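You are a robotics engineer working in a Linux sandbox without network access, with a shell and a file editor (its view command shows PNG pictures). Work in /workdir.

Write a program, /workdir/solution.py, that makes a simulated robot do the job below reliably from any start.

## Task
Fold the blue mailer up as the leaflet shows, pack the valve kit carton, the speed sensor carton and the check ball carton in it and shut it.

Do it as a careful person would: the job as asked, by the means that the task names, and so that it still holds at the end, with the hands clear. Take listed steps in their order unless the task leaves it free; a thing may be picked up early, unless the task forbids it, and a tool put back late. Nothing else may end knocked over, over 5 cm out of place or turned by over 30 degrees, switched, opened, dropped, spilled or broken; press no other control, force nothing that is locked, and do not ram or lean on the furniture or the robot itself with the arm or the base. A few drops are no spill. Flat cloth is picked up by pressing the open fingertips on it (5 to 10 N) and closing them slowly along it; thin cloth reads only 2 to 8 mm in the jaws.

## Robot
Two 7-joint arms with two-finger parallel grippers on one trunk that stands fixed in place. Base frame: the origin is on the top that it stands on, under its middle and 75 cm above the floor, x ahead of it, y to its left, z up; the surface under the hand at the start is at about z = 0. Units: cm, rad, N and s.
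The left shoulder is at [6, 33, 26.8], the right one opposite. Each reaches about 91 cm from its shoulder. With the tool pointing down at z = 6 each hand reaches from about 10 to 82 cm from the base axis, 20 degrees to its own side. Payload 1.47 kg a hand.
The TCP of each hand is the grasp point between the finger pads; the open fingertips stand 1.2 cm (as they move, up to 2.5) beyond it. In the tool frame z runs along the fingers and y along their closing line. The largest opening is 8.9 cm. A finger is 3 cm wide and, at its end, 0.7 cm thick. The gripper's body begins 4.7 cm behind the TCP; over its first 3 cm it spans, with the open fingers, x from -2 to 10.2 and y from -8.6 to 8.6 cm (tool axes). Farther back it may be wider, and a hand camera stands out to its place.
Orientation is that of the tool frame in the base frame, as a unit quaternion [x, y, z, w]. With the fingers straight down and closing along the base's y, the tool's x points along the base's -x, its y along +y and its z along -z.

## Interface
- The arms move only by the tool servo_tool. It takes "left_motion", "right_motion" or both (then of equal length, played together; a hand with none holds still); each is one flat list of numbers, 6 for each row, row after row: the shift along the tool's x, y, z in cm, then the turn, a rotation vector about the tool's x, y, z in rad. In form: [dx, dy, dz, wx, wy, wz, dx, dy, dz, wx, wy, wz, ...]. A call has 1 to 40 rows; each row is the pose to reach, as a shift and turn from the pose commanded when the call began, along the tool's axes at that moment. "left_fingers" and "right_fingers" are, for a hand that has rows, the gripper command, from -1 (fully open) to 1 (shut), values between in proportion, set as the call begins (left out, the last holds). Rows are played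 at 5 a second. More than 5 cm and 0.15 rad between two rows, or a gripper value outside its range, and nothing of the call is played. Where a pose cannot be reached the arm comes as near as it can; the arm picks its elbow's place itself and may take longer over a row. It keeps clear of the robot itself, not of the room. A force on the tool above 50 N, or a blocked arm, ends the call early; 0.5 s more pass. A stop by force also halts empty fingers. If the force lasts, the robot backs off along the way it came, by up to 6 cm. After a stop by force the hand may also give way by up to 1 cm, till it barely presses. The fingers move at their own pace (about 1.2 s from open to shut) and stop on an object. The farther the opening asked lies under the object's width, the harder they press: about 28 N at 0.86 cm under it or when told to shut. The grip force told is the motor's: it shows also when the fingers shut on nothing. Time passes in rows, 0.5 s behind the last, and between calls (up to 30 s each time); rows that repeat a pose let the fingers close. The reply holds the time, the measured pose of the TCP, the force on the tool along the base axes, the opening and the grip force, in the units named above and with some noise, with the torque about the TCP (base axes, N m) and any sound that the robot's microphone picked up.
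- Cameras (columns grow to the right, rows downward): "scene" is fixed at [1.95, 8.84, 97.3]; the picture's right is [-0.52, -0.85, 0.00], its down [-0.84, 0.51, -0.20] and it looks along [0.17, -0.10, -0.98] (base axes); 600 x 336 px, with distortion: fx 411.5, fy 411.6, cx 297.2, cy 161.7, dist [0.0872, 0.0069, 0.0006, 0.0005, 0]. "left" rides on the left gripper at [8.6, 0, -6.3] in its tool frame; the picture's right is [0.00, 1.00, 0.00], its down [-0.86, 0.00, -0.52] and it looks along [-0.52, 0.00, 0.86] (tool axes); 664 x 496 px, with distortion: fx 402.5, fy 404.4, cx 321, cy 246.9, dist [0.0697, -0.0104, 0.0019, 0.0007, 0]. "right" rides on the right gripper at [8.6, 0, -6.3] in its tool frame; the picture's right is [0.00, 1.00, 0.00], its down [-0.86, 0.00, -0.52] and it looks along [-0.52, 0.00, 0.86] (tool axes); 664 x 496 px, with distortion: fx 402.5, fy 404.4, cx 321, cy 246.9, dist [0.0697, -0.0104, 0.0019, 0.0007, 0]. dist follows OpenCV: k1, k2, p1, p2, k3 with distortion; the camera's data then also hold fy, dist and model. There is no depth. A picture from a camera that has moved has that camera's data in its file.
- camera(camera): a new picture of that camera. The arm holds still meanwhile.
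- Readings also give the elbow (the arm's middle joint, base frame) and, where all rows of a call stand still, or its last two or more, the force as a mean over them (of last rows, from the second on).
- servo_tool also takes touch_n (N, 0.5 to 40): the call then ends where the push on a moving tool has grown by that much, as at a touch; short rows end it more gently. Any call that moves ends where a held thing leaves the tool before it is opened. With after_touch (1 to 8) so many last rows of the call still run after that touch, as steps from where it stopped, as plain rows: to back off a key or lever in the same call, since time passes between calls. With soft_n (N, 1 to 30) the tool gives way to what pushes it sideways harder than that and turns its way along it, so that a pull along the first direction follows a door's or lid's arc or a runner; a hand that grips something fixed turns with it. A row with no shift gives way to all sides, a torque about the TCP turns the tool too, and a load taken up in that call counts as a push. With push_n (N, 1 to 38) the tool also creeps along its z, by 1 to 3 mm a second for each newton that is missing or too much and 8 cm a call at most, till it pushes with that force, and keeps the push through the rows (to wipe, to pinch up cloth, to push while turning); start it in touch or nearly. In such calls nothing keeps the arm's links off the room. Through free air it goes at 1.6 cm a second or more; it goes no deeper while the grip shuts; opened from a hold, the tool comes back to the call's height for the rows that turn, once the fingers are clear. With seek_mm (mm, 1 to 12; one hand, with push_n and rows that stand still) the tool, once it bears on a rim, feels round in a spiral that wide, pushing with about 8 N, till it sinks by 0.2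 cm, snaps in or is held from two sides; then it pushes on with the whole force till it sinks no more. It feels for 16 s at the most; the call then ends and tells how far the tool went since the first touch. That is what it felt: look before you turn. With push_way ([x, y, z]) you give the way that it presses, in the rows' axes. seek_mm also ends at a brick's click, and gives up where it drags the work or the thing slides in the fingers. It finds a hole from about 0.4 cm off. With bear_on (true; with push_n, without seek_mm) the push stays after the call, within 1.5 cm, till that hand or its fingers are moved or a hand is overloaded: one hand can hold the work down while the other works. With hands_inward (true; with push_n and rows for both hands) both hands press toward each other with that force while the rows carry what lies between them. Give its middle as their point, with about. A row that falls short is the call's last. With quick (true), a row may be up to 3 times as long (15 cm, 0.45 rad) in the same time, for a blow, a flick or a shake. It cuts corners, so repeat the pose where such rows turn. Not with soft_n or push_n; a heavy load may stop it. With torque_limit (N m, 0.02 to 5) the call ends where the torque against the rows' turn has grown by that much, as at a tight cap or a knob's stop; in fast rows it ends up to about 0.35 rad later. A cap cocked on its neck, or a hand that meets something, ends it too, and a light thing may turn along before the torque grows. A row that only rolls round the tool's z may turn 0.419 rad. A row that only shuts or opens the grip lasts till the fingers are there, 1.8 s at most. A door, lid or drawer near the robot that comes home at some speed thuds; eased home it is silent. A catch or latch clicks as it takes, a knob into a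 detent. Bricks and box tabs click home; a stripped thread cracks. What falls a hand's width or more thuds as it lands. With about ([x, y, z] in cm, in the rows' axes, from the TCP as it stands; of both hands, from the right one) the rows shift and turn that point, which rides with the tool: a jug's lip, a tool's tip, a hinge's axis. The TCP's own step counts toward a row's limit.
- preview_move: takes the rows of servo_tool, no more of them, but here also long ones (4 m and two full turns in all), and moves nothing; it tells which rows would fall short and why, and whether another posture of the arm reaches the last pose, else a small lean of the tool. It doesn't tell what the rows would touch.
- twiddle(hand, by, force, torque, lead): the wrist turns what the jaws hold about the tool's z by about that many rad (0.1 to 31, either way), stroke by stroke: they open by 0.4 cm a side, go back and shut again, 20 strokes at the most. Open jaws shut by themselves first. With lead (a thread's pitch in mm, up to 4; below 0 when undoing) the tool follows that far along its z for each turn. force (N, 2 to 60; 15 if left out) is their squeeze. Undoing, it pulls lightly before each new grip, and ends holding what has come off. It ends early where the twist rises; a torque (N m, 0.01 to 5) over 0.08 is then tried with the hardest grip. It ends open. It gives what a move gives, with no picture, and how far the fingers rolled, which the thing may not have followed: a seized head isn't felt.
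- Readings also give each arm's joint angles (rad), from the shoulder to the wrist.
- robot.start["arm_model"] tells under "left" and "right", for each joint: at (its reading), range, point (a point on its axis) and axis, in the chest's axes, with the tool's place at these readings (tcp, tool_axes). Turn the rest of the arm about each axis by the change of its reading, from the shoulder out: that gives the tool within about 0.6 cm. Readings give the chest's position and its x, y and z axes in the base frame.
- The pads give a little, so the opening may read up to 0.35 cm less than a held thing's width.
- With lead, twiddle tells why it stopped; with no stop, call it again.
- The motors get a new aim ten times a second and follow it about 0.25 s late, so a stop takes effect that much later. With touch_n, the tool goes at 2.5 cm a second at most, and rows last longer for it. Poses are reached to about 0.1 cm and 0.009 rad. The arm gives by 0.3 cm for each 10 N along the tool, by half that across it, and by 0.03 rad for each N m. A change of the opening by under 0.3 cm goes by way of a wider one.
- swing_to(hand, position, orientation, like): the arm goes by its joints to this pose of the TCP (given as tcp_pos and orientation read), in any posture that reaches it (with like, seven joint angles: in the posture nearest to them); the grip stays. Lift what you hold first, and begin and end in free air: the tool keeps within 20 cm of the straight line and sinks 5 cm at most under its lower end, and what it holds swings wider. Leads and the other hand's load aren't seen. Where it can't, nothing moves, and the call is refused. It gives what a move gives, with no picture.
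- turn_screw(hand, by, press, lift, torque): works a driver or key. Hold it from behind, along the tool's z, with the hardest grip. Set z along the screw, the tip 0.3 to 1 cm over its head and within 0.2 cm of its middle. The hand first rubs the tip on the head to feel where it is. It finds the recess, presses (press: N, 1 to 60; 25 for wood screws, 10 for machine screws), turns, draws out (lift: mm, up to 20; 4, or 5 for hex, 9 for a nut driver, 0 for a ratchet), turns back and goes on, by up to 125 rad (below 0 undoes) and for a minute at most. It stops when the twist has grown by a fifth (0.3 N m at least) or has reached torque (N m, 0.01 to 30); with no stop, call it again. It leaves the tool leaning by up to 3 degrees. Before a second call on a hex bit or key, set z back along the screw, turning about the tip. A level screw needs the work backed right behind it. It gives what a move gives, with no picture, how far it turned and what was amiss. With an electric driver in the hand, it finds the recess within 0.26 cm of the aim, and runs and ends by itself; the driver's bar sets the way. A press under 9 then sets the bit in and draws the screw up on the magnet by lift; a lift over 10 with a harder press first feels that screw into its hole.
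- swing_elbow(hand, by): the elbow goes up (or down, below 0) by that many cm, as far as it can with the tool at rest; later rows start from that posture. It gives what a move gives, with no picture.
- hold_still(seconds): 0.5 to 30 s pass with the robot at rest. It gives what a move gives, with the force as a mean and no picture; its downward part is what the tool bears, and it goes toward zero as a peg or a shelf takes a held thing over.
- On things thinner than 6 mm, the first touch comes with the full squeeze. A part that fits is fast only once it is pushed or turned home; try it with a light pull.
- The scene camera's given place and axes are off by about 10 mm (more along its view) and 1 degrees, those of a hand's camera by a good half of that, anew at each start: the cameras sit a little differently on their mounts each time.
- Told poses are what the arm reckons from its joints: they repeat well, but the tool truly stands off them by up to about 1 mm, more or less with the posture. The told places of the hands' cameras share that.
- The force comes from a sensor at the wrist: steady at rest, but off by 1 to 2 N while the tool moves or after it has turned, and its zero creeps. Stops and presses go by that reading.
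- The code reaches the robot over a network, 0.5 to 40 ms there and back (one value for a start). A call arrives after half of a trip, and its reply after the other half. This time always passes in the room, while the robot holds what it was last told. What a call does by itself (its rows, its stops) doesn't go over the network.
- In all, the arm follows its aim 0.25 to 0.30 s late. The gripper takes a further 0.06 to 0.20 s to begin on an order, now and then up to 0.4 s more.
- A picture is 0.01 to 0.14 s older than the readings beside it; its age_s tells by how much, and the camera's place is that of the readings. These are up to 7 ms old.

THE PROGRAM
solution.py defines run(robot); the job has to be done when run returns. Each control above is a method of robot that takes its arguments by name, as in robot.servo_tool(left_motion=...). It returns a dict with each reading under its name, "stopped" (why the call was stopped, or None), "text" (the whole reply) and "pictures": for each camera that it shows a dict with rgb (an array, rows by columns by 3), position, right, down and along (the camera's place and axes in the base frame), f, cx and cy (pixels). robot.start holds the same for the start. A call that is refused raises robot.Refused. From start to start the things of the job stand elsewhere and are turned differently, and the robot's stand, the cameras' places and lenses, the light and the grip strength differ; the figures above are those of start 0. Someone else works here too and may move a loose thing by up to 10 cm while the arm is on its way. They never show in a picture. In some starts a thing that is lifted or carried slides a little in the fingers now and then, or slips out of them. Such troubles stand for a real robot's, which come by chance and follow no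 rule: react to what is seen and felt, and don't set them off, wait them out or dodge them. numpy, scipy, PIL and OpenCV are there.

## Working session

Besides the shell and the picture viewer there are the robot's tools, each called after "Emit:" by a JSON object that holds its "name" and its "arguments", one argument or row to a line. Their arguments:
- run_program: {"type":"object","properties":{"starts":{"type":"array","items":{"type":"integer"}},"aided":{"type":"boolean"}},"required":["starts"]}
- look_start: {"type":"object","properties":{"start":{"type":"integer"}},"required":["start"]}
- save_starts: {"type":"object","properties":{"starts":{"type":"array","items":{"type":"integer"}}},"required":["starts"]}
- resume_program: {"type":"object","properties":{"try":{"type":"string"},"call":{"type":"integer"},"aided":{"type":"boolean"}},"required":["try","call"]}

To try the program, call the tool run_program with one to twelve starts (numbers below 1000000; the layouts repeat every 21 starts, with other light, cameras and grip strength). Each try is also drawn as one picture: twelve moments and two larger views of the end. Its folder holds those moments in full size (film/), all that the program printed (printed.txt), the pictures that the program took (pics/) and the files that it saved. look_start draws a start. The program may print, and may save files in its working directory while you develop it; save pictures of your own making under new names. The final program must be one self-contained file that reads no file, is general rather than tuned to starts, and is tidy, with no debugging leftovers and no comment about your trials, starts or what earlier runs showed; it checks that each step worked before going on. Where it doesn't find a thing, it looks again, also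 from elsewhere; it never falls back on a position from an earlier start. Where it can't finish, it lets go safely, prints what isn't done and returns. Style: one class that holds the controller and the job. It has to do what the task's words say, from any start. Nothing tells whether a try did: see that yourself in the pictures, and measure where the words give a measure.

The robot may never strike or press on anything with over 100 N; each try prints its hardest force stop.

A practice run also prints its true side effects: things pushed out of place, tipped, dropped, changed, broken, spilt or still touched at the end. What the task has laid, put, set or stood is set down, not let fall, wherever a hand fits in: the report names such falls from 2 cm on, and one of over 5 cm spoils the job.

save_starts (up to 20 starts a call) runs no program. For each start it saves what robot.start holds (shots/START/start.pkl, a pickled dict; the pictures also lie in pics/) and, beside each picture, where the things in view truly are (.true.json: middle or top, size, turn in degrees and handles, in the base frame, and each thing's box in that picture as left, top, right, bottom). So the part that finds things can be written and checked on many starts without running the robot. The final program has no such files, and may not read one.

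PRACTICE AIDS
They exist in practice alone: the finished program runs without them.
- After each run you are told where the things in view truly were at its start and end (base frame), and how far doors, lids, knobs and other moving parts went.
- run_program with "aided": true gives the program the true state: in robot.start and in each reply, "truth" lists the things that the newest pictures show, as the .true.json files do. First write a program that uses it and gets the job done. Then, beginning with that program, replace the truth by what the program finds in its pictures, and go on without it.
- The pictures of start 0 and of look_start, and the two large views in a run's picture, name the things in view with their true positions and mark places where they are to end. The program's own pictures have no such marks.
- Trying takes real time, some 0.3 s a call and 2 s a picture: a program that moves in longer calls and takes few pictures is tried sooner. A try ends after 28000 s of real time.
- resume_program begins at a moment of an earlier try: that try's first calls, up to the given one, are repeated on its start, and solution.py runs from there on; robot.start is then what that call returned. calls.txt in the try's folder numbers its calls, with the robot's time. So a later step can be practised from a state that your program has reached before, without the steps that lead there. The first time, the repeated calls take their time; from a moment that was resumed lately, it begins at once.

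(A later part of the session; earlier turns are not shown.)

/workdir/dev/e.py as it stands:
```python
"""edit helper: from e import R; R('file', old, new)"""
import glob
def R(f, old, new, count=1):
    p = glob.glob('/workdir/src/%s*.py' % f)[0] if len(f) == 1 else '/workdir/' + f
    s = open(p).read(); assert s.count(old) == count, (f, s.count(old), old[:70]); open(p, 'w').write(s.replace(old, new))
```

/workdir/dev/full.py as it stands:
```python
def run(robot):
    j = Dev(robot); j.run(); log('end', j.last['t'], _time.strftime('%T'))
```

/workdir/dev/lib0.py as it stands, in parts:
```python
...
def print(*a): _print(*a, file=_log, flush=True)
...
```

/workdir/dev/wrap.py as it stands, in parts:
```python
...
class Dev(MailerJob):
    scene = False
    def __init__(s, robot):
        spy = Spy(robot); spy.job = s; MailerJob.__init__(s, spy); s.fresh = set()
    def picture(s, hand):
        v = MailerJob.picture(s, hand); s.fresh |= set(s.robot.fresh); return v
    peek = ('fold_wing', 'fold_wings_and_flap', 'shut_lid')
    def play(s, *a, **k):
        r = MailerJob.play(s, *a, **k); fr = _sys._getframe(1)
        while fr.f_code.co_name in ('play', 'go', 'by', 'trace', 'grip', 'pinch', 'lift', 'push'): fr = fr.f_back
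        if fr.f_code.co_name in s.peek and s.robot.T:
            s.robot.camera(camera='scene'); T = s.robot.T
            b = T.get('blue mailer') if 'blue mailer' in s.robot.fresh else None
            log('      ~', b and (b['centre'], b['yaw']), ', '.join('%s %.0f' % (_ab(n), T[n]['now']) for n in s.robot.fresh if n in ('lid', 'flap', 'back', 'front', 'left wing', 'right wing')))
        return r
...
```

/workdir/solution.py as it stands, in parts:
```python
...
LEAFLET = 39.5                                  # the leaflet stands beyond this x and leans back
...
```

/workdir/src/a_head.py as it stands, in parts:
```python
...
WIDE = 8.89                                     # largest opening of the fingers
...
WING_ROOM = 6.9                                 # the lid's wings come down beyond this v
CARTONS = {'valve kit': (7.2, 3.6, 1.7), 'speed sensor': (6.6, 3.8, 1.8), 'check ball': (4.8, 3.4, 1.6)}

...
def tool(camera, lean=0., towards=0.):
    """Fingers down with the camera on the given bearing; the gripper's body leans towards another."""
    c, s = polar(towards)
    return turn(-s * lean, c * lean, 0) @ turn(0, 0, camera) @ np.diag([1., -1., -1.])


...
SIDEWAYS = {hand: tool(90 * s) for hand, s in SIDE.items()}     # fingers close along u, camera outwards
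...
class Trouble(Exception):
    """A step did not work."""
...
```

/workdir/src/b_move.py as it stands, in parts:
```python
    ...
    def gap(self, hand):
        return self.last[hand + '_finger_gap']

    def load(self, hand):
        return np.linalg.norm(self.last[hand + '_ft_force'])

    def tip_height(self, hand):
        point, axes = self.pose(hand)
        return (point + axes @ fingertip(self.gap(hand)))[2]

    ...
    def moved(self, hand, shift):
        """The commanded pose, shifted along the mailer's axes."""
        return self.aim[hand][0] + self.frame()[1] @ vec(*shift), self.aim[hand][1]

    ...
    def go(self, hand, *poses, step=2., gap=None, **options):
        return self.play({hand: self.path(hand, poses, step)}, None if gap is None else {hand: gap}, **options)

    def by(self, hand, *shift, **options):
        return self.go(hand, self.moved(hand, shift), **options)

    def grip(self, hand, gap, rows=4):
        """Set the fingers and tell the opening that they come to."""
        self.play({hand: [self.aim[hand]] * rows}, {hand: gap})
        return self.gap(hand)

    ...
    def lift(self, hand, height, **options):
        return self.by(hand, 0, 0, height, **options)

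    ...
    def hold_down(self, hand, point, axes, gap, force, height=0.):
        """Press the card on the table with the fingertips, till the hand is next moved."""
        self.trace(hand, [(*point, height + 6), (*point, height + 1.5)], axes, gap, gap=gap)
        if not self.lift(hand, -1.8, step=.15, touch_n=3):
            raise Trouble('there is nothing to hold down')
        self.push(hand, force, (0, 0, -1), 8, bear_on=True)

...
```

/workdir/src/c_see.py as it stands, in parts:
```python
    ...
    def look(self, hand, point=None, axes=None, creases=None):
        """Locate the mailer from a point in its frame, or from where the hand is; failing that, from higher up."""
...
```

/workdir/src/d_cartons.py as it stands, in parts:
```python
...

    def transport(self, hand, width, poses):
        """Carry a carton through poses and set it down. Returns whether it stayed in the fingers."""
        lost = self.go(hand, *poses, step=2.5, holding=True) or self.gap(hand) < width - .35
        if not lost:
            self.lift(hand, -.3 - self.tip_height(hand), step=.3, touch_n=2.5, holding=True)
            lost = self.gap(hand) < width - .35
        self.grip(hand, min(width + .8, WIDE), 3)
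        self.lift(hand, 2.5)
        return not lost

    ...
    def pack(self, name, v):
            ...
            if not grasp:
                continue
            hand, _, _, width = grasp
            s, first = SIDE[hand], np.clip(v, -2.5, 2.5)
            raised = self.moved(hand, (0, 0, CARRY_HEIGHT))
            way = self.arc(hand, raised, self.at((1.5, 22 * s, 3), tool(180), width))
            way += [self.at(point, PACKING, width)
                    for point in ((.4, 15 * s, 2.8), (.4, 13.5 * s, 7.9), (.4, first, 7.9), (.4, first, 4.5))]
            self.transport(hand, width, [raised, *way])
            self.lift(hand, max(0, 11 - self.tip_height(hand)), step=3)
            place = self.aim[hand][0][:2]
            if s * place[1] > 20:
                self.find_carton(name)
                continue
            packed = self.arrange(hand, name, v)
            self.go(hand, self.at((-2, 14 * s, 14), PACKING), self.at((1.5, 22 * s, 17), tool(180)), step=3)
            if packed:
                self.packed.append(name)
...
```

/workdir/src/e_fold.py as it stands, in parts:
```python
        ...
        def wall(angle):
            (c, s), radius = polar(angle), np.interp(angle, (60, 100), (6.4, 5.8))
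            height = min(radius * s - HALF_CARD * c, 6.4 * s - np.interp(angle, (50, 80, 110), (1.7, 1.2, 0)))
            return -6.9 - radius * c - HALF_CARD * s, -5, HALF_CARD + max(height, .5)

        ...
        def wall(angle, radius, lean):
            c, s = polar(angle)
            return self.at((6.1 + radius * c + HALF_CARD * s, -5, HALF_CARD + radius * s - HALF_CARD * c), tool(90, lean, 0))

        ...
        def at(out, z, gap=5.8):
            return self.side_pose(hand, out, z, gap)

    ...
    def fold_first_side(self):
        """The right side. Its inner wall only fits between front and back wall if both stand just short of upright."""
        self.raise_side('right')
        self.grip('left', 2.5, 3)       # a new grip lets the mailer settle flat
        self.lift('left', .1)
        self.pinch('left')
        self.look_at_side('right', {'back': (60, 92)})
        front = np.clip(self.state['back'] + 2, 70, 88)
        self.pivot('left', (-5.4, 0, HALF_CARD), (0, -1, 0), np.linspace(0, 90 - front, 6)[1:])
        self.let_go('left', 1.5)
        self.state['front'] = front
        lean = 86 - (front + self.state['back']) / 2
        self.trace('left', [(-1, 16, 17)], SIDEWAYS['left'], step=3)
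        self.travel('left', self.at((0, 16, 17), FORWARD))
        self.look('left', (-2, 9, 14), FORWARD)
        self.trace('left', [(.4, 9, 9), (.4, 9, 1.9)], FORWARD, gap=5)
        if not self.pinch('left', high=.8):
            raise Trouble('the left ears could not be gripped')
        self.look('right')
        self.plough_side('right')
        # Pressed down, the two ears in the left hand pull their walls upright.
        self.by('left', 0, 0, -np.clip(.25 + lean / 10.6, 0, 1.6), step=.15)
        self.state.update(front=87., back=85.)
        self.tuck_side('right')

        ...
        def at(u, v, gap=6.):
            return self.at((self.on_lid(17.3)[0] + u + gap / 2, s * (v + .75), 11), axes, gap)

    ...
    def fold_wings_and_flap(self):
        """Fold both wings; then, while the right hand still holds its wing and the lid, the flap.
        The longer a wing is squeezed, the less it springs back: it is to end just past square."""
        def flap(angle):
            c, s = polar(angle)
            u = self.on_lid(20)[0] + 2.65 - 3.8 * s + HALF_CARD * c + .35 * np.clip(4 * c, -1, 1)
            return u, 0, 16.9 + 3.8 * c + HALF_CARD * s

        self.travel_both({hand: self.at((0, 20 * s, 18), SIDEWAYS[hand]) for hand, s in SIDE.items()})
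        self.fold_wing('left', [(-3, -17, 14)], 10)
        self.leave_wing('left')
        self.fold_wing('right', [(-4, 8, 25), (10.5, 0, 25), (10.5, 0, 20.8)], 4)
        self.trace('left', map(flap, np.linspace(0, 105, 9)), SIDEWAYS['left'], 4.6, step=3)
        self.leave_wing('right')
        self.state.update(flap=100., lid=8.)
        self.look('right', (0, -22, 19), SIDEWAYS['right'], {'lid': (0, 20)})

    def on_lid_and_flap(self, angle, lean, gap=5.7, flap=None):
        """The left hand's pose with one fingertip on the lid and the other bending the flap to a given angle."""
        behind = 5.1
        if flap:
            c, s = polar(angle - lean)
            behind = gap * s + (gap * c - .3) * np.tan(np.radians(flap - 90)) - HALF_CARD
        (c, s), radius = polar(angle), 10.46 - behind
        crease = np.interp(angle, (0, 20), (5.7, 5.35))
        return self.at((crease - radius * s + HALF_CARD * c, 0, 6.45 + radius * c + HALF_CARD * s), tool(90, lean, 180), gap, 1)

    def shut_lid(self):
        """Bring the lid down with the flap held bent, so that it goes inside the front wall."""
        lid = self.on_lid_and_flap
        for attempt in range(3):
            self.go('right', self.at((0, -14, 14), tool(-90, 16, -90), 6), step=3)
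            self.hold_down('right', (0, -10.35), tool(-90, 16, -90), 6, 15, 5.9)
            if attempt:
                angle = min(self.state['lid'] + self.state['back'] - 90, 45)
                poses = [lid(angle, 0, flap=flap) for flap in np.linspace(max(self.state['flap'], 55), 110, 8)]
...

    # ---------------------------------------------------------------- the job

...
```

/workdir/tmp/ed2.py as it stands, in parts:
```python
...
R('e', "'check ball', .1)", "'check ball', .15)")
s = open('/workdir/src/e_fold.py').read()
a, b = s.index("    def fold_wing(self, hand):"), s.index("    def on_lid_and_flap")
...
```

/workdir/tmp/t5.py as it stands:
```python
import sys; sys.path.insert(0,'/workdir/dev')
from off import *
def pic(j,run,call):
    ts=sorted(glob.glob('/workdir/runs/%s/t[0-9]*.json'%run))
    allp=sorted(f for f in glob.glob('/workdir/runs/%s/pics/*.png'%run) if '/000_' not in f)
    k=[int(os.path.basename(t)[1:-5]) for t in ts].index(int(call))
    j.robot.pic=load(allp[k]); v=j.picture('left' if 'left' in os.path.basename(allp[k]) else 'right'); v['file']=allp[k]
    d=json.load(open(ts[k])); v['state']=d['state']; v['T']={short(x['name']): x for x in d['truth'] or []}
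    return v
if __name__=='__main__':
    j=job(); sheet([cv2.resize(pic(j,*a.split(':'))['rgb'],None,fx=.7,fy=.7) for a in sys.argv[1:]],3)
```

```bash
cd /workdir
cat > tmp/ed40.py <<'E'
from e import R
R('e', """        front = np.clip(self.state['back'] + 2, 70, 88)
""", """        front = np.clip(self.state['back'] + 1.5, 70, 77)
""")
R('e', """        lean = 86 - (front + self.state['back']) / 2
""", "")
R('e', """        self.by('left', 0, 0, -np.clip(.25 + lean / 10.6, 0, 1.6), step=.15)
""", """        height = self.tip_height('left') - 5 * np.radians(87.5 - front)
        for _ in range(2):      # the arm gives under the load
            self.lift('left', height - self.tip_height('left'), step=.15)
""")
R('e', "[(-3, -17, 14)], 10)", "[(-3, -17, 14)], 9)")
R('e', "(10.5, 0, 20.8)], 4)", "(10.5, 0, 20.8)], 3)")
R('e', "np.linspace(0, 105, 9)", "np.linspace(0, 105, 6)")
s = open('/workdir/src/e_fold.py').read()
a, b = s.index('    def shut_lid(self):'), s.index('    # ---------------------------------------------------------------- the job')
s = s[:a] + '''    def tuck_flap(self, in_hand):
        """Bring the lid down with the flap held bent, till the flap's edge is inside the front wall.
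        Returns whether lid and flap kept their place in the fingers."""
        lid = self.on_lid_and_flap
        if in_hand:
            self.go('left', *(lid(angle, 0, 4.6, 106) for angle in range(5, 36, 5)), step=1)
            self.go('left', *(lid(angle, 0, flap=110) for angle in (35, 35, 40)), gap=LID_GAP)
        else:
            angle = min(self.lid_angle(), 44)
            poses = [lid(angle, 0, flap=flap) for flap in np.linspace(max(self.state['flap'], 55), 110, 8)]
            self.go('left', (poses[0][0] + (0, 0, 6), poses[0][1]), gap=LID_GAP, step=3)
            self.go('left', *poses, step=1)
        self.go('left', lid(44, 0, flap=115), step=.5)
        caught = self.go('left', *(lid(angle, angle - 45, flap=115) for angle in range(45, 64, 3)), step=.5, touch_n=7)
        return not caught and self.gap('left') < LID_GAP + .35

    def press_lid(self):
        """Push the lid down the rest of the way. Returns whether it came to lie on the walls."""
        poses = [self.on_lid_and_flap(angle, lean) for angle, lean in ((67, 13), (72, 7), (80, 0), (86, -8))]
        if self.tip_height('left') > 12:
            self.go('left', (poses[0][0] + (0, 0, 5), poses[0][1]), gap=LID_GAP, step=3)
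        self.go('left', *poses, step=.5)
        return any(self.lift('left', -1.5, step=.2, touch_n=force) and self.tip_height('left') < 7.1 for force in (8, 25))

    def shut_lid(self):
        for attempt in range(5):
            self.go('right', self.at((0, -14, 14), tool(-90, 16, -90), 6), step=3)
            self.hold_down('right', (0, -10.35), tool(-90, 16, -90), 6, 15, 5.9)
            if self.lid_angle() > 65 or self.tuck_flap(in_hand=not attempt):
                home = self.press_lid()
                self.state.update(lid=90., flap=89., back=90.)
            else:
                home = False
                self.grip('left', WIDE)
                self.state.update(lid=28., flap=63., back=90.)
            self.go('left', self.moved('left', (0, 0, 3)), self.moved('left', (0, 2, 13)))
            self.go('right', self.moved('right', (0, 0, 2)), self.at((0, -22, 17), SIDEWAYS['right']))
            self.look('left', (-3, 11, 21), SIDEWAYS['left'], {'lid': (10, 92), 'flap': (30, 110)})
            if home and self.lid_angle() > 80:
                return
        raise Trouble('the lid does not go right down or does not stay there')

''' + s[b:]
open('/workdir/src/e_fold.py', 'w').write(s)
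R('e', """    def on_lid_and_flap(self, angle, lean, gap=5.7, flap=None):""", """    def lid_angle(self):
        \"\"\"How far the lid has come down from upright.\"\"\"
        return self.state['lid'] + self.state['back'] - 90

    def on_lid_and_flap(self, angle, lean, gap=LID_GAP, flap=None):""")
R('a', """CARTONS = {""", """LID_GAP = 5.7                                   # opening of the fingers that hold lid and flap between them
CARTONS = {""")
R('d', '''    def transport(self, hand, width, poses):
        """Carry a carton through poses and set it down. Returns whether it stayed in the fingers."""''',
'''    def transport(self, hand, width, poses, lowest=-.3):
        """Carry a carton through poses and set it down, the fingertips sinking no farther than lowest.
        Returns whether it stayed in the fingers."""''')
R('d', "self.lift(hand, -.3 - self.tip_height(hand), step=.3", "self.lift(hand, lowest - self.tip_height(hand), step=.3")
R('d', "self.grip(hand, min(width + .8, WIDE), 3)", "self.grip(hand, min(width + .6, WIDE), 3)")
R('d', """            self.transport(hand, width, [raised, *way])
""", """            # Between the other two cartons there is room only for the fingers' thin ends.
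            self.transport(hand, width, [raised, *way], 1.45 if len(self.packed) == 2 else -.3)
""")
E
PYTHONPATH=dev python3 tmp/ed40.py; sed -i "s/peek = ('fold_wing', 'fold_wings_and_flap', 'shut_lid')/peek = ('fold_wings_and_flap', 'tuck_flap', 'press_lid', 'fold_first_side')/" dev/wrap.py
python3 - <<'E'
import json,glob
for s in range(63,75):
    prev=None
    for f in sorted(glob.glob('/workdir/runs/074_start%d/t[0-9]*.json'%s)):
        T={x['name']:x for x in json.load(open(f))['truth'] or []}
        l=T.get('leaflet')
        if l:
            c=(l['centre'],l['yaw'])
            if prev and prev[1]!=c: print(s,prev,f[-8:-5],c)
            prev=(f[-8:-5],c)
E
```

```text
71 ('257', ([49.6, -12.9, 13.3], -96.0)) 263 ([49.7, -12.7, 13.3], -95.0)
71 ('263', ([49.7, -12.7, 13.3], -95.0)) 269 ([49.8, -12.7, 13.3], -95.0)
```

```bash
cd /workdir && dev/g 074 71 242 270 170
```

```text
 242 pack:890 l [ 1.42 22.01 16.94] F [ 0 -0 -0] g 0.0 
===== 11 pack the speed sensor carton call 242 t 523.1 16:46:27
 243 travel:272 l [ 4.83 29.72 23.2 ] F [-1 -1 -1] g 0.0 J[-0 -0.9 0.1 2.6 0.1 1.4 1.4] 
 244 travel:272 l [ 4.93 30.13 23.6 ] F [-1 -1 -1] g 0.0 J[-0.1 -0.9 0.2 2.6 0.1 1.4 1.6] 
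 245 travel:272 r [ -6.78 -42.83 12.05] F [-0 -3 0] g 6.43 J[-0.4 -0.9 -0.5 3 -0.2 1.3 0.8] 
* 246 cartons check [ 28.09 -38.68] 72 m0.03 e0.1 z0.8 speed [ 18.42 -43.07] 104 m0.02 e0.2 z0.9
 247 pick:776 r [ -6.85 -42.95 4.23] F [-0 -3 1] g 6.43 
 248 pick:777 r [ -6.85 -42.97 1.04] F [ 0 -0 -0] g 6.43 
 249 grip:242 r [ -6.87 -42.87 0.65] F [ 0 -0 0] g 3.81 
 250 transport:788 r [ 9.31 -33.4 1.68] F [-0 0 -1] g 3.81 
 251 lift:250 r [ 9.37 -33.4 0.67] F [-0 0 0] g 3.81 STOP5 TOUCH
 252 grip:242 r [ 9.37 -33.37 0.76] F [-0 0 0] g 4.61 
 253 lift:250 r [ 9.27 -33.33 3.21] F [-0 -0 0] g 4.61 
 254 lift:250 r [ 9.28 -33.34 12.21] F [-0 0 -0] g 4.61 
* 255 cartons check [ 28.24 -38.51] 72 m0.03 e0.2 z0.8
 256 travel:272 r [ 9.22 -33.43 11.84] F [ 0 -0 0] g 6.4 J[ 0 -0.5 -0.1 2.8 0.1 0.9 1.4] 
* 257 cartons speed [ 34.5 -33.24] 90 m0.03 e0.1 z0.9
 258 pick:776 r [ 9.19 -33.21 4.02] F [1 0 0] g 6.4 
 259 pick:777 r [ 9.28 -33.26 1.45] F [-0 -0 -0] g 6.4 STOP7 TOUCH
 260 grip:242 r [ 9.23 -33.18 1.44] F [ 0 0 -0] g 6.4 
 261 lift:250 r [ 9.14 -33.19 11.5 ] F [-0 -0 -0] g 6.4 
 262 travel:272 r [ 9.28 -33.08 11.82] F [-0 -0 -0] g 6.4 J[ 0.6 -0.6 -0.5 2.8 -0.5 1 -1.1] 
* 263 cartons check [ 28.24 -38.53] 73 m0.03 e0.2 z0.8 speed [ 34.49 -33.34] 90 m0.02 e0.1 z0.9
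 264 pick:776 r [ 9.24 -33.21 4.08] F [-0 0 -0] g 6.4 
 265 pick:777 r [ 9.3 -33.19 1.25] F [0 0 0] g 6.4 STOP7 TOUCH
 266 grip:242 r [ 9.29 -33.2 1.25] F [0 0 0] g 6.4 
 267 lift:250 r [ 9.16 -33.17 11.29] F [ 0 -0 0] g 6.4 
 268 travel:272 r [ 9.24 -33.28 11.82] F [ 0 -0 0] g 6.4 J[-0 -0.5 -0.1 2.8 0.1 0.9 1.4] 
* 269 cartons speed [ 34.47 -33.19] 90 m0.03 e0.2 z0.9
 270 pick:776 r [ 9.21 -33.18 4.02] F [ 0 -0 0] g 6.4 
```

```bash
cd /workdir && python3 tmp/t5.py 074_start71:255 074_start71:257 074_start71:263; dev/g 074 71 270 274; python3 - <<'E'
import json,glob,numpy as np
for s in range(0,21):
    for f in glob.glob('/workdir/shots/%d/pics/*scene.true.json'%s)+glob.glob('/workdir/shots/%d/*scene.true.json'%s):
        d=json.load(open(f)); d=d['things'] if isinstance(d,dict) else d
        for x in d:
            if x['name']=='leaflet': print(s,x['centre'],x['yaw'],x.get('size'))
        break
E
```

```text
 270 pick:776 r [ 9.21 -33.18 4.02] F [ 0 -0 0] g 6.4 
 271 pick:777 r [ 9.18 -33.17 0.88] F [-0 0 0] g 6.4 
 272 grip:242 r [ 9.19 -33.1 0.48] F [-0 0 0] g 3.81 
 273 transport:788 r [ 2.35 -22.81 2.98] F [ 0 2 -1] g 3.81 
 274 transport:788 r [ 0.47 -2.49 4.44] F [ 0 3 -1] g 3.81 
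0 [51.6, 3.6, 13.3] -95.0 [42.0, 19.3, 26.5]
1 [51.4, 17.5, 13.3] -92.0 [42.0, 19.3, 26.5]
2 [50.9, 8.9, 13.3] -86.0 [42.0, 19.3, 26.5]
3 [50.1, -7.0, 13.3] -93.0 [42.0, 19.3, 26.5]
4 [51.6, 21.7, 13.3] -91.0 [42.0, 19.3, 26.5]
5 [50.5, 15.9, 13.3] -83.0 [42.0, 19.3, 26.5]
6 [51.7, 25.2, 13.3] -94.0 [42.0, 19.3, 26.5]
7 [50.9, 19.8, 13.3] -95.0 [42.0, 19.3, 26.5]
8 [49.6, -12.9, 13.3] -96.0 [42.0, 19.3, 26.5]
9 [51.4, -7.9, 13.3] -94.0 [42.0, 19.3, 26.5]
10 [50.0, 5.2, 13.3] -85.0 [42.0, 19.3, 26.5]
11 [52.7, 5.5, 13.3] -89.0 [42.0, 19.3, 26.5]
12 [50.5, -11.0, 13.3] -94.0 [42.0, 19.3, 26.5]
13 [49.5, 19.2, 13.3] -89.0 [42.0, 19.3, 26.5]
14 [51.4, 9.3, 13.3] -92.0 [42.0, 19.3, 26.5]
15 [50.5, 18.1, 13.3] -86.0 [42.0, 19.3, 26.5]
16 [52.4, 11.2, 13.3] -92.0 [42.0, 19.3, 26.5]
17 [50.4, 18.6, 13.3] -90.0 [42.0, 19.3, 26.5]
18 [51.3, 18.5, 13.3] -92.0 [42.0, 19.3, 26.5]
19 [51.0, 22.2, 13.3] -85.0 [42.0, 19.3, 26.5]
20 [50.6, 16.9, 13.3] -83.0 [42.0, 19.3, 26.5]
```

View /workdir/tmp/m.png

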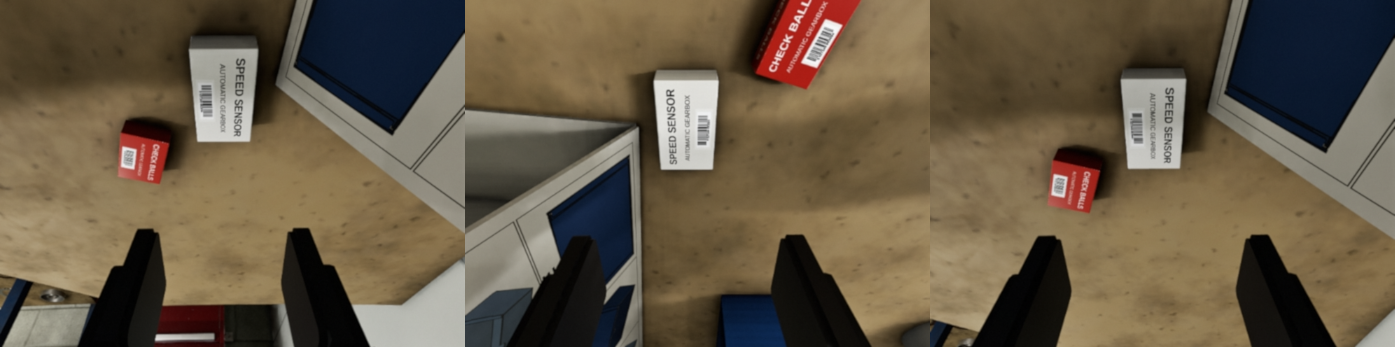

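```bash
cd /workdir && cat > tmp/ed41.py <<'E'
from e import R
R('a', "LEAFLET = 39.5 ", "LEAFLET = 38.5 ")
R('d', "cost += max(0, (centres[:, 0] + radii + 1 - LEAFLET - centres[:, 2] / 2).max())", "cost += 3 * max(0, (centres[:, 0] + radii - LEAFLET - centres[:, 2] / 2).max())")
E
PYTHONPATH=dev python3 tmp/ed41.py; dev/b dev dev/full.py; python3 -m pyflakes solution.py | head
```

```text
python3.13: No module named pyflakes
```

Emit:
{"name": "run_program", "arguments": {
  "starts": [75,76,77,78,79,80,81,82,83,84,85,86],
  "aided": true
}}

```text
start 75: the program ran to its end; ended at 844 s after 423 calls; force stops 0; side effects: none; picture: runs/083_start75/film.png
truly, at the start (base frame, cm): blue mailer middle [11.0, -15.5, 0.2], turned -77.0 degrees; valve kit carton middle [27.2, 9.6, 0.9], turned 36.0 degrees; blue mailer inside top [11.4, -15.4, 0.3], turned -77.0 degrees; speed sensor carton middle [8.5, -52.0, 0.9], turned 0.0 degrees; check ball carton middle [20.6, -44.4, 0.8], turned 4.0 degrees; leaflet middle [50.5, -11.0, 13.3], turned -94.0 degrees; blue mailer tuck flap middle [35.3, -10.0, 0.2], turned to 0.0 degrees (shut 90.0, open 0.0); blue mailer lid middle [27.5, -11.8, 0.2], turned to 0.0 degrees (shut 90.0, open 0.0); blue mailer left lid wing middle [25.2, -1.5, 0.2], turned to 0.0 degrees (shut 90.0, open 0.0); blue mailer right lid wing middle [29.8, -22.1, 0.2], turned to 0.0 degrees (shut 90.0, open 0.0); blue mailer back wall middle [19.3, -13.6, 0.2], turned to -0.0 degrees (shut 90.0, open 0.0); blue mailer left back ear middle [16.7, -2.6, 0.2], turned to -0.0 degrees (shut 90.0, open 0.0); blue mailer left outer wall middle [8.2, -3.3, 0.2], turned to 0.0 degrees (shut 90.0, open 0.0); blue mailer left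 wall top middle [7.5, 0.1, 0.2], turned to -0.0 degrees (shut 90.0, open 0.0)
truly, at the end (base frame, cm): blue mailer left wall top middle [25.6, 8.9, 6.5], turned to 81.0 degrees (shut 90.0, open 0.0); blue mailer left lid wing middle [25.7, 7.9, 3.9], turned to 94.3 degrees (shut 90.0, open 0.0); blue mailer lid middle [25.4, -0.2, 6.2], turned to 91.3 degrees (shut 90.0, open 0.0); blue mailer left inner wall middle [25.6, 8.5, 3.5], turned to 98.3 degrees (shut 90.0, open 0.0); blue mailer left front ear middle [22.5, 8.9, 3.2], turned to 89.5 degrees (shut 90.0, open 0.0); blue mailer left outer wall middle [25.6, 9.2, 3.3], turned to 89.6 degrees (shut 90.0, open 0.0); blue mailer right wall top middle [25.2, -9.2, 6.5], turned to 81.3 degrees (shut 90.0, open 0.0); blue mailer front wall middle [19.9, -0.1, 3.3], turned to 89.1 degrees (shut 90.0, open 0.0); blue mailer tuck flap middle [20.2, -0.1, 3.2], turned to 88.3 degrees (shut 90.0, open 0.0); blue mailer right outer wall middle [25.2, -9.5, 3.3], turned to 89.6 degrees (shut 90.0, open 0.0); blue mailer right lid wing middle [25.3, -8.1, 3.9], turned to 97.3 degrees (shut 90.0, open 0.0); blue mailer right inner wall middle [25.2, -8.8, 3.5], turned to 98.0 degrees (shut 90.0, open 0.0); blue mailer right front ear middle [22.1, -9.1, 3.2], turned to 89.5 degrees (shut 90.0, open 0.0); blue mailer back wall middle [30.7, -0.3, 3.3], turned to 91.2 degrees (shut 90.0, open 0.0); leaflet middle [50.5, -11.0, 13.3], turned -94.0 degrees
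truly, parts that move: blue mailer tuck flap turns from 90 (shut) to 0 (open) degrees: 0 at the start, 0 to 114.6 on the way, 88.3 at the end; blue mailer lid turns from 90 (shut) to 0 (open) degrees: 0 at the start, -0.7 to 91.3 on the way, 91.3 at the end; blue mailer left lid wing turns from 90 (shut) to 0 (open) degrees: 0 at the start, 0 to 172 on the way, 94.3 at the end; blue mailer right lid wing turns from 90 (shut) to 0 (open) degrees: 0 at the start, 0 to 172 on the way, 97.3 at the end; blue mailer back wall turns from 90 (shut) to 0 (open) degrees: -0 at the start, -0 to 148.5 on the way, 91.2 at the end; blue mailer left back ear turns from 90 (shut) to 0 (open) degrees: -0 at the start, -30.9 to 147.3 on the way, 89.5 at the end; blue mailer left outer wall turns from 90 (shut) to 0 (open) degrees: 0 at the start, -0.1 to 90.4 on the way, 89.6 at the end; blue mailer left wall top turns from 90 (shut) to 0 (open) degrees: -0 at the start, -0 to 98.2 on the way, 81 at the end

start 76: the program ran to its end; ended at 783 s after 386 calls; force stops 0; side effects: none; picture: runs/083_start76/film.png
truly, at the start (base frame, cm): blue mailer middle [9.0, 16.9, 0.2], turned -82.0 degrees; valve kit carton middle [25.6, 42.0, 0.9], turned -56.0 degrees; blue mailer inside top [9.4, 17.0, 0.3], turned -82.0 degrees; speed sensor carton middle [27.3, -4.1, 0.9], turned -45.0 degrees; check ball carton middle [16.3, -12.9, 0.8], turned 162.0 degrees; leaflet middle [49.5, 19.2, 13.3], turned -89.0 degrees; blue mailer right lid wing middle [27.3, 9.0, 0.2], turned to 0.0 degrees (shut 90.0, open 0.0); blue mailer tuck flap middle [33.7, 20.6, 0.2], turned to 0.0 degrees (shut 90.0, open 0.0); blue mailer lid middle [25.8, 19.4, 0.2], turned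 to 0.0 degrees (shut 90.0, open 0.0); blue mailer right back ear middle [19.0, 6.9, 0.2], turned to -0.0 degrees (shut 90.0, open 0.0); blue mailer back wall middle [17.5, 18.2, 0.2], turned to -0.0 degrees (shut 90.0, open 0.0); blue mailer left lid wing middle [24.3, 29.8, 0.2], turned to 0.0 degrees (shut 90.0, open 0.0); blue mailer right wall top middle [11.4, 1.1, 0.2], turned to -0.0 degrees (shut 90.0, open 0.0); blue mailer right outer wall middle [10.8, 4.6, 0.2], turned to 0.0 degrees (shut 90.0, open 0.0); blue mailer right inner wall middle [11.9, -2.3, 0.2], turned to -0.0 degrees (shut 90.0, open 0.0); blue mailer left back ear middle [15.7, 29.4, 0.2], turned to -0.0 degrees (shut 90.0, open 0.0)
truly, at the end (base frame, cm): blue mailer middle [25.6, -0.6, 0.2], turned -92.0 degrees; blue mailer left wall top middle [25.9, 8.4, 6.5], turned to 81.3 degrees (shut 90.0, open 0.0); blue mailer left lid wing middle [26.0, 7.4, 3.9], turned to 94.3 degrees (shut 90.0, open 0.0); blue mailer lid middle [25.6, -0.6, 6.2], turned to 91.3 degrees (shut 90.0, open 0.0); blue mailer left inner wall middle [25.9, 8.1, 3.5], turned to 98.0 degrees (shut 90.0, open 0.0); blue mailer left front ear middle [22.8, 8.6, 3.2], turned to 89.5 degrees (shut 90.0, open 0.0); blue mailer left outer wall middle [25.9, 8.8, 3.3], turned to 89.6 degrees (shut 90.0, open 0.0); blue mailer right wall top middle [25.2, -9.6, 6.5], turned to 81.2 degrees (shut 90.0, open 0.0); blue mailer front wall middle [20.1, -0.4, 3.3], turned to 89.1 degrees (shut 90.0, open 0.0); blue mailer tuck flap middle [20.4, -0.4, 3.2], turned to 88.3 degrees (shut 90.0, open 0.0); blue mailer right outer wall middle [25.2, -9.9, 3.3], turned to 89.6 degrees (shut 90.0, open 0.0); blue mailer right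 lid wing middle [25.4, -8.5, 3.9], turned to 97.8 degrees (shut 90.0, open 0.0); blue mailer right inner wall middle [25.2, -9.2, 3.5], turned to 98.1 degrees (shut 90.0, open 0.0); blue mailer right front ear middle [22.2, -9.5, 3.2], turned to 89.5 degrees (shut 90.0, open 0.0); blue mailer back wall middle [30.9, -0.8, 3.3], turned to 91.2 degrees (shut 90.0, open 0.0); leaflet middle [49.5, 19.2, 13.3], turned -89.0 degrees
truly, parts that move: blue mailer right lid wing turns from 90 (shut) to 0 (open) degrees: 0 at the start, 0 to 172 on the way, 97.8 at the end; blue mailer tuck flap turns from 90 (shut) to 0 (open) degrees: 0 at the start, 0 to 115.5 on the way, 88.3 at the end; blue mailer lid turns from 90 (shut) to 0 (open) degrees: 0 at the start, -0.8 to 91.3 on the way, 91.3 at the end; blue mailer right back ear turns from 90 (shut) to 0 (open) degrees: -0 at the start, -29 to 147.4 on the way, 89.5 at the end; blue mailer back wall turns from 90 (shut) to 0 (open) degrees: -0 at the start, -0 to 147.9 on the way, 91.2 at the end; blue mailer left lid wing turns from 90 (shut) to 0 (open) degrees: 0 at the start, 0 to 172 on the way, 94.3 at the end; blue mailer right wall top turns from 90 (shut) to 0 (open) degrees: -0 at the start, -0.4 to 94.3 on the way, 81.2 at the end; blue mailer right outer wall turns from 90 (shut) to 0 (open) degrees: 0 at the start, -0.1 to 90.4 on the way, 89.6 at the end

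start 77: the program ran to its end; ended at 804 s after 399 calls; force stops 0; side effects: none; picture: runs/083_start77/film.png
truly, at the start (base frame, cm): blue mailer middle [10.9, 14.5, 0.2], turned -86.0 degrees; valve kit carton middle [22.3, 45.0, 0.9], turned -53.0 degrees; blue mailer inside top [11.3, 14.6, 0.3], turned -86.0 degrees; speed sensor carton middle [26.2, -4.8, 0.9], turned -10.0 degrees; check ball carton middle [4.3, -13.4, 0.8], turned 77.0 degrees; leaflet middle [51.4, 9.3, 13.3], turned -92.0 degrees; blue mailer tuck flap middle [35.8, 16.4, 0.2], turned to 0.0 degrees (shut 90.0, open 0.0); blue mailer right lid wing middle [28.6, 5.3, 0.2], turned to 0.0 degrees (shut 90.0, open 0.0); blue mailer lid middle [27.8, 15.8, 0.2], turned to 0.0 degrees (shut 90.0, open 0.0); blue mailer right back ear middle [20.1, 3.8, 0.2], turned to -0.0 degrees (shut 90.0, open 0.0); blue mailer back wall middle [19.4, 15.2, 0.2], turned to -0.0 degrees (shut 90.0, open 0.0); blue mailer left lid wing middle [27.0, 26.3, 0.2], turned to 0.0 degrees (shut 90.0, open 0.0); blue mailer right outer wall middle [11.8, 2.1, 0.2], turned to 0.0 degrees (shut 90.0, open 0.0); blue mailer right wall top middle [12.1, -1.4, 0.2], turned to -0.0 degrees (shut 90.0, open 0.0); blue mailer right inner wall middle [12.3, -4.8, 0.2], turned to -0.0 degrees (shut 90.0, open 0.0); blue mailer left back ear middle [18.4, 26.5, 0.2], turned to -0.0 degrees (shut 90.0, open 0.0)
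truly, at the end (base frame, cm): blue mailer left wall top middle [25.5, 8.9, 6.5], turned to 81.6 degrees (shut 90.0, open 0.0); blue mailer left lid wing middle [25.6, 7.9, 3.9], turned to 94.7 degrees (shut 90.0, open 0.0); blue mailer lid middle [25.3, -0.1, 6.2], turned to 91.3 degrees (shut 90.0, open 0.0); blue mailer left inner wall middle [25.5, 8.5, 3.5], turned to 97.6 degrees (shut 90.0, open 0.0); blue mailer left outer wall middle [25.5, 9.2, 3.3], turned to 89.6 degrees (shut 90.0, open 0.0); blue mailer right wall top middle [25.1, -9.1, 6.5], turned to 81.9 degrees (shut 90.0, open 0.0); blue mailer front wall middle [19.9, 0.0, 3.3], turned to 89.1 degrees (shut 90.0, open 0.0); blue mailer tuck flap middle [20.2, 0.0, 3.2], turned to 88.3 degrees (shut 90.0, open 0.0); blue mailer right outer wall middle [25.1, -9.5, 3.3], turned to 89.6 degrees (shut 90.0, open 0.0); blue mailer right lid wing middle [25.2, -8.1, 3.9], turned to 95.5 degrees (shut 90.0, open 0.0); blue mailer right inner wall middle [25.1, -8.7, 3.5], turned to 97.4 degrees (shut 90.0, open 0.0); blue mailer right front ear middle [22.1, -9.0, 3.2], turned to 89.5 degrees (shut 90.0, open 0.0); blue mailer back wall middle [30.6, -0.2, 3.3], turned to 91.2 degrees (shut 90.0, open 0.0); leaflet middle [51.4, 9.3, 13.3], turned -92.0 degrees
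truly, parts that move: blue mailer tuck flap turns from 90 (shut) to 0 (open) degrees: 0 at the start, -0.1 to 113.7 on the way, 88.3 at the end; blue mailer right lid wing turns from 90 (shut) to 0 (open) degrees: 0 at the start, 0 to 172 on the way, 95.5 at the end; blue mailer lid turns from 90 (shut) to 0 (open) degrees: 0 at the start, -0.8 to 91.3 on the way, 91.3 at the end; blue mailer right back ear turns from 90 (shut) to 0 (open) degrees: -0 at the start, -31 to 147.3 on the way, 89.5 at the end; blue mailer back wall turns from 90 (shut) to 0 (open) degrees: -0 at the start, -0.1 to 148.6 on the way, 91.2 at the end; blue mailer left lid wing turns from 90 (shut) to 0 (open) degrees: 0 at the start, 0 to 172 on the way, 94.7 at the end; blue mailer right outer wall turns from 90 (shut) to 0 (open) degrees: 0 at the start, 0 to 90.4 on the way, 89.6 at the end; blue mailer right wall top turns from 90 (shut) to 0 (open) degrees: -0 at the start, -0.5 to 95.7 on the way, 81.9 at the end

start 78: the program ran to its end; ended at 779 s after 381 calls; force stops 0; side effects: none; picture: runs/083_start78/film.png
truly, at the start (base frame, cm): blue mailer middle [6.6, 15.3, 0.2], turned -90.0 degrees; valve kit carton middle [18.7, 43.6, 0.9], turned 101.0 degrees; blue mailer inside top [7.0, 15.3, 0.3], turned -90.0 degrees; check ball carton middle [0.1, -13.3, 0.8], turned -142.0 degrees; leaflet middle [50.5, 18.1, 13.3], turned -86.0 degrees; blue mailer tuck flap middle [31.6, 15.5, 0.2], turned to 0.0 degrees (shut 90.0, open 0.0); blue mailer right lid wing middle [23.6, 4.9, 0.2], turned to 0.0 degrees (shut 90.0, open 0.0); blue mailer lid middle [23.5, 15.4, 0.2], turned to 0.0 degrees (shut 90.0, open 0.0); blue mailer right back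 ear middle [15.1, 4.0, 0.2], turned to -0.0 degrees (shut 90.0, open 0.0); blue mailer left lid wing middle [23.5, 25.9, 0.2], turned to 0.0 degrees (shut 90.0, open 0.0); blue mailer back wall middle [15.2, 15.3, 0.2], turned to -0.0 degrees (shut 90.0, open 0.0); blue mailer left back ear middle [14.9, 26.7, 0.2], turned to -0.0 degrees (shut 90.0, open 0.0)
truly, at the end (base frame, cm): blue mailer left wall top middle [25.7, 9.2, 6.5], turned to 80.6 degrees (shut 90.0, open 0.0); blue mailer left lid wing middle [25.8, 8.2, 3.9], turned to 93.9 degrees (shut 90.0, open 0.0); blue mailer lid middle [25.6, 0.2, 6.2], turned to 91.4 degrees (shut 90.0, open 0.0); blue mailer left inner wall middle [25.7, 8.8, 3.5], turned to 98.7 degrees (shut 90.0, open 0.0); blue mailer left outer wall middle [25.7, 9.5, 3.3], turned to 89.6 degrees (shut 90.0, open 0.0); blue mailer right wall top middle [25.4, -8.9, 6.5], turned to 80.7 degrees (shut 90.0, open 0.0); blue mailer front wall middle [20.1, 0.2, 3.3], turned to 89.3 degrees (shut 90.0, open 0.0); blue mailer tuck flap middle [20.4, 0.2, 3.2], turned to 88.2 degrees (shut 90.0, open 0.0); blue mailer right outer wall middle [25.4, -9.2, 3.3], turned to 89.6 degrees (shut 90.0, open 0.0); blue mailer right lid wing middle [25.5, -7.8, 3.9], turned to 95.4 degrees (shut 90.0, open 0.0); blue mailer right inner wall middle [25.4, -8.5, 3.5], turned to 98.6 degrees (shut 90.0, open 0.0); blue mailer right front ear middle [22.3, -8.8, 3.2], turned to 89.5 degrees (shut 90.0, open 0.0); blue mailer back wall middle [30.9, 0.1, 3.3], turned to 91.1 degrees (shut 90.0, open 0.0); leaflet middle [50.5, 18.1, 13.3], turned -86.0 degrees
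truly, parts that move: blue mailer tuck flap turns from 90 (shut) to 0 (open) degrees: 0 at the start, 0 to 101.8 on the way, 88.2 at the end; blue mailer right lid wing turns from 90 (shut) to 0 (open) degrees: 0 at the start, 0 to 172 on the way, 95.4 at the end; blue mailer lid turns from 90 (shut) to 0 (open) degrees: 0 at the start, -0.7 to 91.4 on the way, 91.4 at the end; blue mailer right back ear turns from 90 (shut) to 0 (open) degrees: -0 at the start, -33 to 145.6 on the way, 89.5 at the end; blue mailer left lid wing turns from 90 (shut) to 0 (open) degrees: 0 at the start, 0 to 172 on the way, 93.9 at the end; blue mailer back wall turns from 90 (shut) to 0 (open) degrees: -0 at the start, -0 to 149.1 on the way, 91.1 at the end; blue mailer left back ear turns from 90 (shut) to 0 (open) degrees: -0 at the start, -33 to 144.4 on the way, 89.5 at the end; blue mailer left outer wall turns from 90 (shut) to 0 (open) degrees: 0 at the start, 0 to 90.4 on the way, 89.6 at the end

start 79: the program ran to its end; ended at 730 s after 359 calls; force stops 0; side effects: none; picture: runs/083_start79/film.png
truly, at the start (base frame, cm): blue mailer middle [14.8, 8.8, 0.2], turned -89.0 degrees; valve kit carton middle [27.3, 35.5, 0.9], turned -65.0 degrees; blue mailer inside top [15.2, 8.8, 0.3], turned -89.0 degrees; check ball carton middle [26.3, -39.0, 0.8], turned 81.0 degrees; leaflet middle [52.4, 11.2, 13.3], turned -92.0 degrees; blue mailer tuck flap middle [39.8, 9.4, 0.2], turned to 0.0 degrees (shut 90.0, open 0.0); blue mailer left lid wing middle [31.5, 19.8, 0.2], turned to 0.0 degrees (shut 90.0, open 0.0); blue mailer right lid wing middle [32.0, -1.3, 0.2], turned to 0.0 degrees (shut 90.0, open 0.0); blue mailer lid middle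 [31.8, 9.2, 0.2], turned to 0.0 degrees (shut 90.0, open 0.0); blue mailer left back ear middle [22.9, 20.4, 0.2], turned to -0.0 degrees (shut 90.0, open 0.0); blue mailer right back ear middle [23.5, -2.4, 0.2], turned to -0.0 degrees (shut 90.0, open 0.0); blue mailer back wall middle [23.4, 9.0, 0.2], turned to -0.0 degrees (shut 90.0, open 0.0); blue mailer right wall top middle [15.2, -7.2, 0.2], turned to -0.0 degrees (shut 90.0, open 0.0); blue mailer right outer wall middle [15.1, -3.7, 0.2], turned to 0.0 degrees (shut 90.0, open 0.0); blue mailer left outer wall middle [14.5, 21.3, 0.2], turned to 0.0 degrees (shut 90.0, open 0.0); blue mailer left wall top middle [14.4, 24.8, 0.2], turned to -0.0 degrees (shut 90.0, open 0.0)
truly, at the end (base frame, cm): blue mailer middle [25.4, 0.1, 0.2], turned -91.0 degrees; blue mailer left wall top middle [25.6, 9.1, 6.5], turned to 81.2 degrees (shut 90.0, open 0.0); blue mailer left lid wing middle [25.7, 8.1, 3.9], turned to 94.8 degrees (shut 90.0, open 0.0); blue mailer lid middle [25.4, 0.1, 6.2], turned to 91.3 degrees (shut 90.0, open 0.0); blue mailer left inner wall middle [25.6, 8.7, 3.5], turned to 98.1 degrees (shut 90.0, open 0.0); blue mailer left front ear middle [22.5, 9.2, 3.2], turned to 89.5 degrees (shut 90.0, open 0.0); blue mailer left outer wall middle [25.6, 9.5, 3.3], turned to 89.6 degrees (shut 90.0, open 0.0); blue mailer right wall top middle [25.1, -8.9, 6.5], turned to 81.8 degrees (shut 90.0, open 0.0); blue mailer front wall middle [19.9, 0.2, 3.3], turned to 89.1 degrees (shut 90.0, open 0.0); blue mailer tuck flap middle [20.2, 0.2, 3.2], turned to 88.3 degrees (shut 90.0, open 0.0); blue mailer right outer wall middle [25.1, -9.2, 3.3], turned to 89.6 degrees (shut 90.0, open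 0.0); blue mailer right lid wing middle [25.3, -7.9, 3.9], turned to 95.1 degrees (shut 90.0, open 0.0); blue mailer right inner wall middle [25.1, -8.5, 3.5], turned to 97.5 degrees (shut 90.0, open 0.0); blue mailer right front ear middle [22.1, -8.8, 3.2], turned to 89.5 degrees (shut 90.0, open 0.0); blue mailer back wall middle [30.7, 0.0, 3.3], turned to 91.2 degrees (shut 90.0, open 0.0); leaflet middle [52.4, 11.2, 13.3], turned -92.0 degrees
truly, parts that move: blue mailer tuck flap turns from 90 (shut) to 0 (open) degrees: 0 at the start, 0 to 114 on the way, 88.3 at the end; blue mailer left lid wing turns from 90 (shut) to 0 (open) degrees: 0 at the start, 0 to 172 on the way, 94.8 at the end; blue mailer right lid wing turns from 90 (shut) to 0 (open) degrees: 0 at the start, -0.3 to 172 on the way, 95.1 at the end; blue mailer lid turns from 90 (shut) to 0 (open) degrees: 0 at the start, -0.9 to 91.3 on the way, 91.3 at the end; blue mailer left back ear turns from 90 (shut) to 0 (open) degrees: -0 at the start, -31.5 to 146.9 on the way, 89.5 at the end; blue mailer right back ear turns from 90 (shut) to 0 (open) degrees: -0 at the start, -31.5 to 146.9 on the way, 89.5 at the end; blue mailer back wall turns from 90 (shut) to 0 (open) degrees: -0 at the start, -0 to 148.7 on the way, 91.2 at the end; blue mailer right wall top turns from 90 (shut) to 0 (open) degrees: -0 at the start, -0.4 to 95.3 on the way, 81.8 at the end

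start 80: the program ran to its end; ended at 771 s after 380 calls; force stops 0; side effects: none; picture: runs/083_start80/film.png
truly, at the start (base frame, cm): blue mailer middle [9.8, 15.1, 0.2], turned -91.0 degrees; valve kit carton middle [23.8, 34.3, 0.9], turned 75.0 degrees; blue mailer inside top [10.2, 15.1, 0.3], turned -91.0 degrees; speed sensor carton middle [31.3, -5.6, 0.9], turned -39.0 degrees; check ball carton middle [7.4, -19.0, 0.8], turned -4.0 degrees; leaflet middle [50.4, 18.6, 13.3], turned -90.0 degrees; blue mailer tuck flap middle [34.7, 14.7, 0.2], turned to 0.0 degrees (shut 90.0, open 0.0); blue mailer right lid wing middle [26.6, 4.3, 0.2], turned to 0.0 degrees (shut 90.0, open 0.0); blue mailer lid middle [26.7, 14.8, 0.2], turned to 0.0 degrees (shut 90.0, open 0.0); blue mailer right back ear middle [18.0, 3.6, 0.2], turned to -0.0 degrees (shut 90.0, open 0.0); blue mailer back wall middle [18.4, 14.9, 0.2], turned to -0.0 degrees (shut 90.0, open 0.0); blue mailer left lid wing middle [26.9, 25.3, 0.2], turned to 0.0 degrees (shut 90.0, open 0.0); blue mailer left back ear middle [18.4, 26.3, 0.2], turned to -0.0 degrees (shut 90.0, open 0.0); blue mailer right outer wall middle [9.6, 2.6, 0.2], turned to 0.0 degrees (shut 90.0, open 0.0); blue mailer right inner wall middle [9.5, -4.3, 0.2], turned to -0.0 degrees (shut 90.0, open 0.0)
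truly, at the end (base frame, cm): blue mailer left wall top middle [25.4, 8.6, 6.5], turned to 81.0 degrees (shut 90.0, open 0.0); blue mailer left lid wing middle [25.5, 7.6, 3.9], turned to 94.6 degrees (shut 90.0, open 0.0); blue mailer lid middle [24.9, -0.4, 6.2], turned to 91.3 degrees (shut 90.0, open 0.0); blue mailer left inner wall middle [25.4, 8.3, 3.5], turned to 98.3 degrees (shut 90.0, open 0.0); blue mailer left outer wall middle [25.4, 9.0, 3.3], turned to 89.6 degrees (shut 90.0, open 0.0); blue mailer right wall top middle [24.4, -9.4, 6.5], turned to 80.8 degrees (shut 90.0, open 0.0); blue mailer front wall middle [19.5, -0.1, 3.3], turned to 89.1 degrees (shut 90.0, open 0.0); blue mailer tuck flap middle [19.8, -0.1, 3.2], turned to 88.3 degrees (shut 90.0, open 0.0); blue mailer right outer wall middle [24.4, -9.7, 3.3], turned to 89.6 degrees (shut 90.0, open 0.0); blue mailer right lid wing middle [24.6, -8.3, 3.9], turned to 96.8 degrees (shut 90.0, open 0.0); blue mailer right inner wall middle [24.5, -9.0, 3.5], turned to 98.5 degrees (shut 90.0, open 0.0); blue mailer right front ear middle [21.4, -9.2, 3.2], turned to 89.5 degrees (shut 90.0, open 0.0); blue mailer back wall middle [30.2, -0.7, 3.3], turned to 91.2 degrees (shut 90.0, open 0.0); leaflet middle [50.4, 18.6, 13.3], turned -90.0 degrees
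truly, parts that move: blue mailer tuck flap turns from 90 (shut) to 0 (open) degrees: 0 at the start, 0 to 114.3 on the way, 88.3 at the end; blue mailer right lid wing turns from 90 (shut) to 0 (open) degrees: 0 at the start, 0 to 172 on the way, 96.8 at the end; blue mailer lid turns from 90 (shut) to 0 (open) degrees: 0 at the start, -1.2 to 91.3 on the way, 91.3 at the end; blue mailer right back ear turns from 90 (shut) to 0 (open) degrees: -0 at the start, -33.4 to 147.8 on the way, 89.5 at the end; blue mailer back wall turns from 90 (shut) to 0 (open) degrees: -0 at the start, -0.1 to 149.2 on the way, 91.2 at the end; blue mailer left lid wing turns from 90 (shut) to 0 (open) degrees: 0 at the start, 0 to 172 on the way, 94.6 at the end; blue mailer left back ear turns from 90 (shut) to 0 (open) degrees: -0 at the start, -33.4 to 147.6 on the way, 89.5 at the end; blue mailer right outer wall turns from 90 (shut) to 0 (open) degrees: 0 at the start, -0.3 to 90.4 on the way, 89.6 at the end

start 81: the program ran to its end; ended at 787 s after 385 calls; force stops 0; side effects: none; picture: runs/083_start81/film.png
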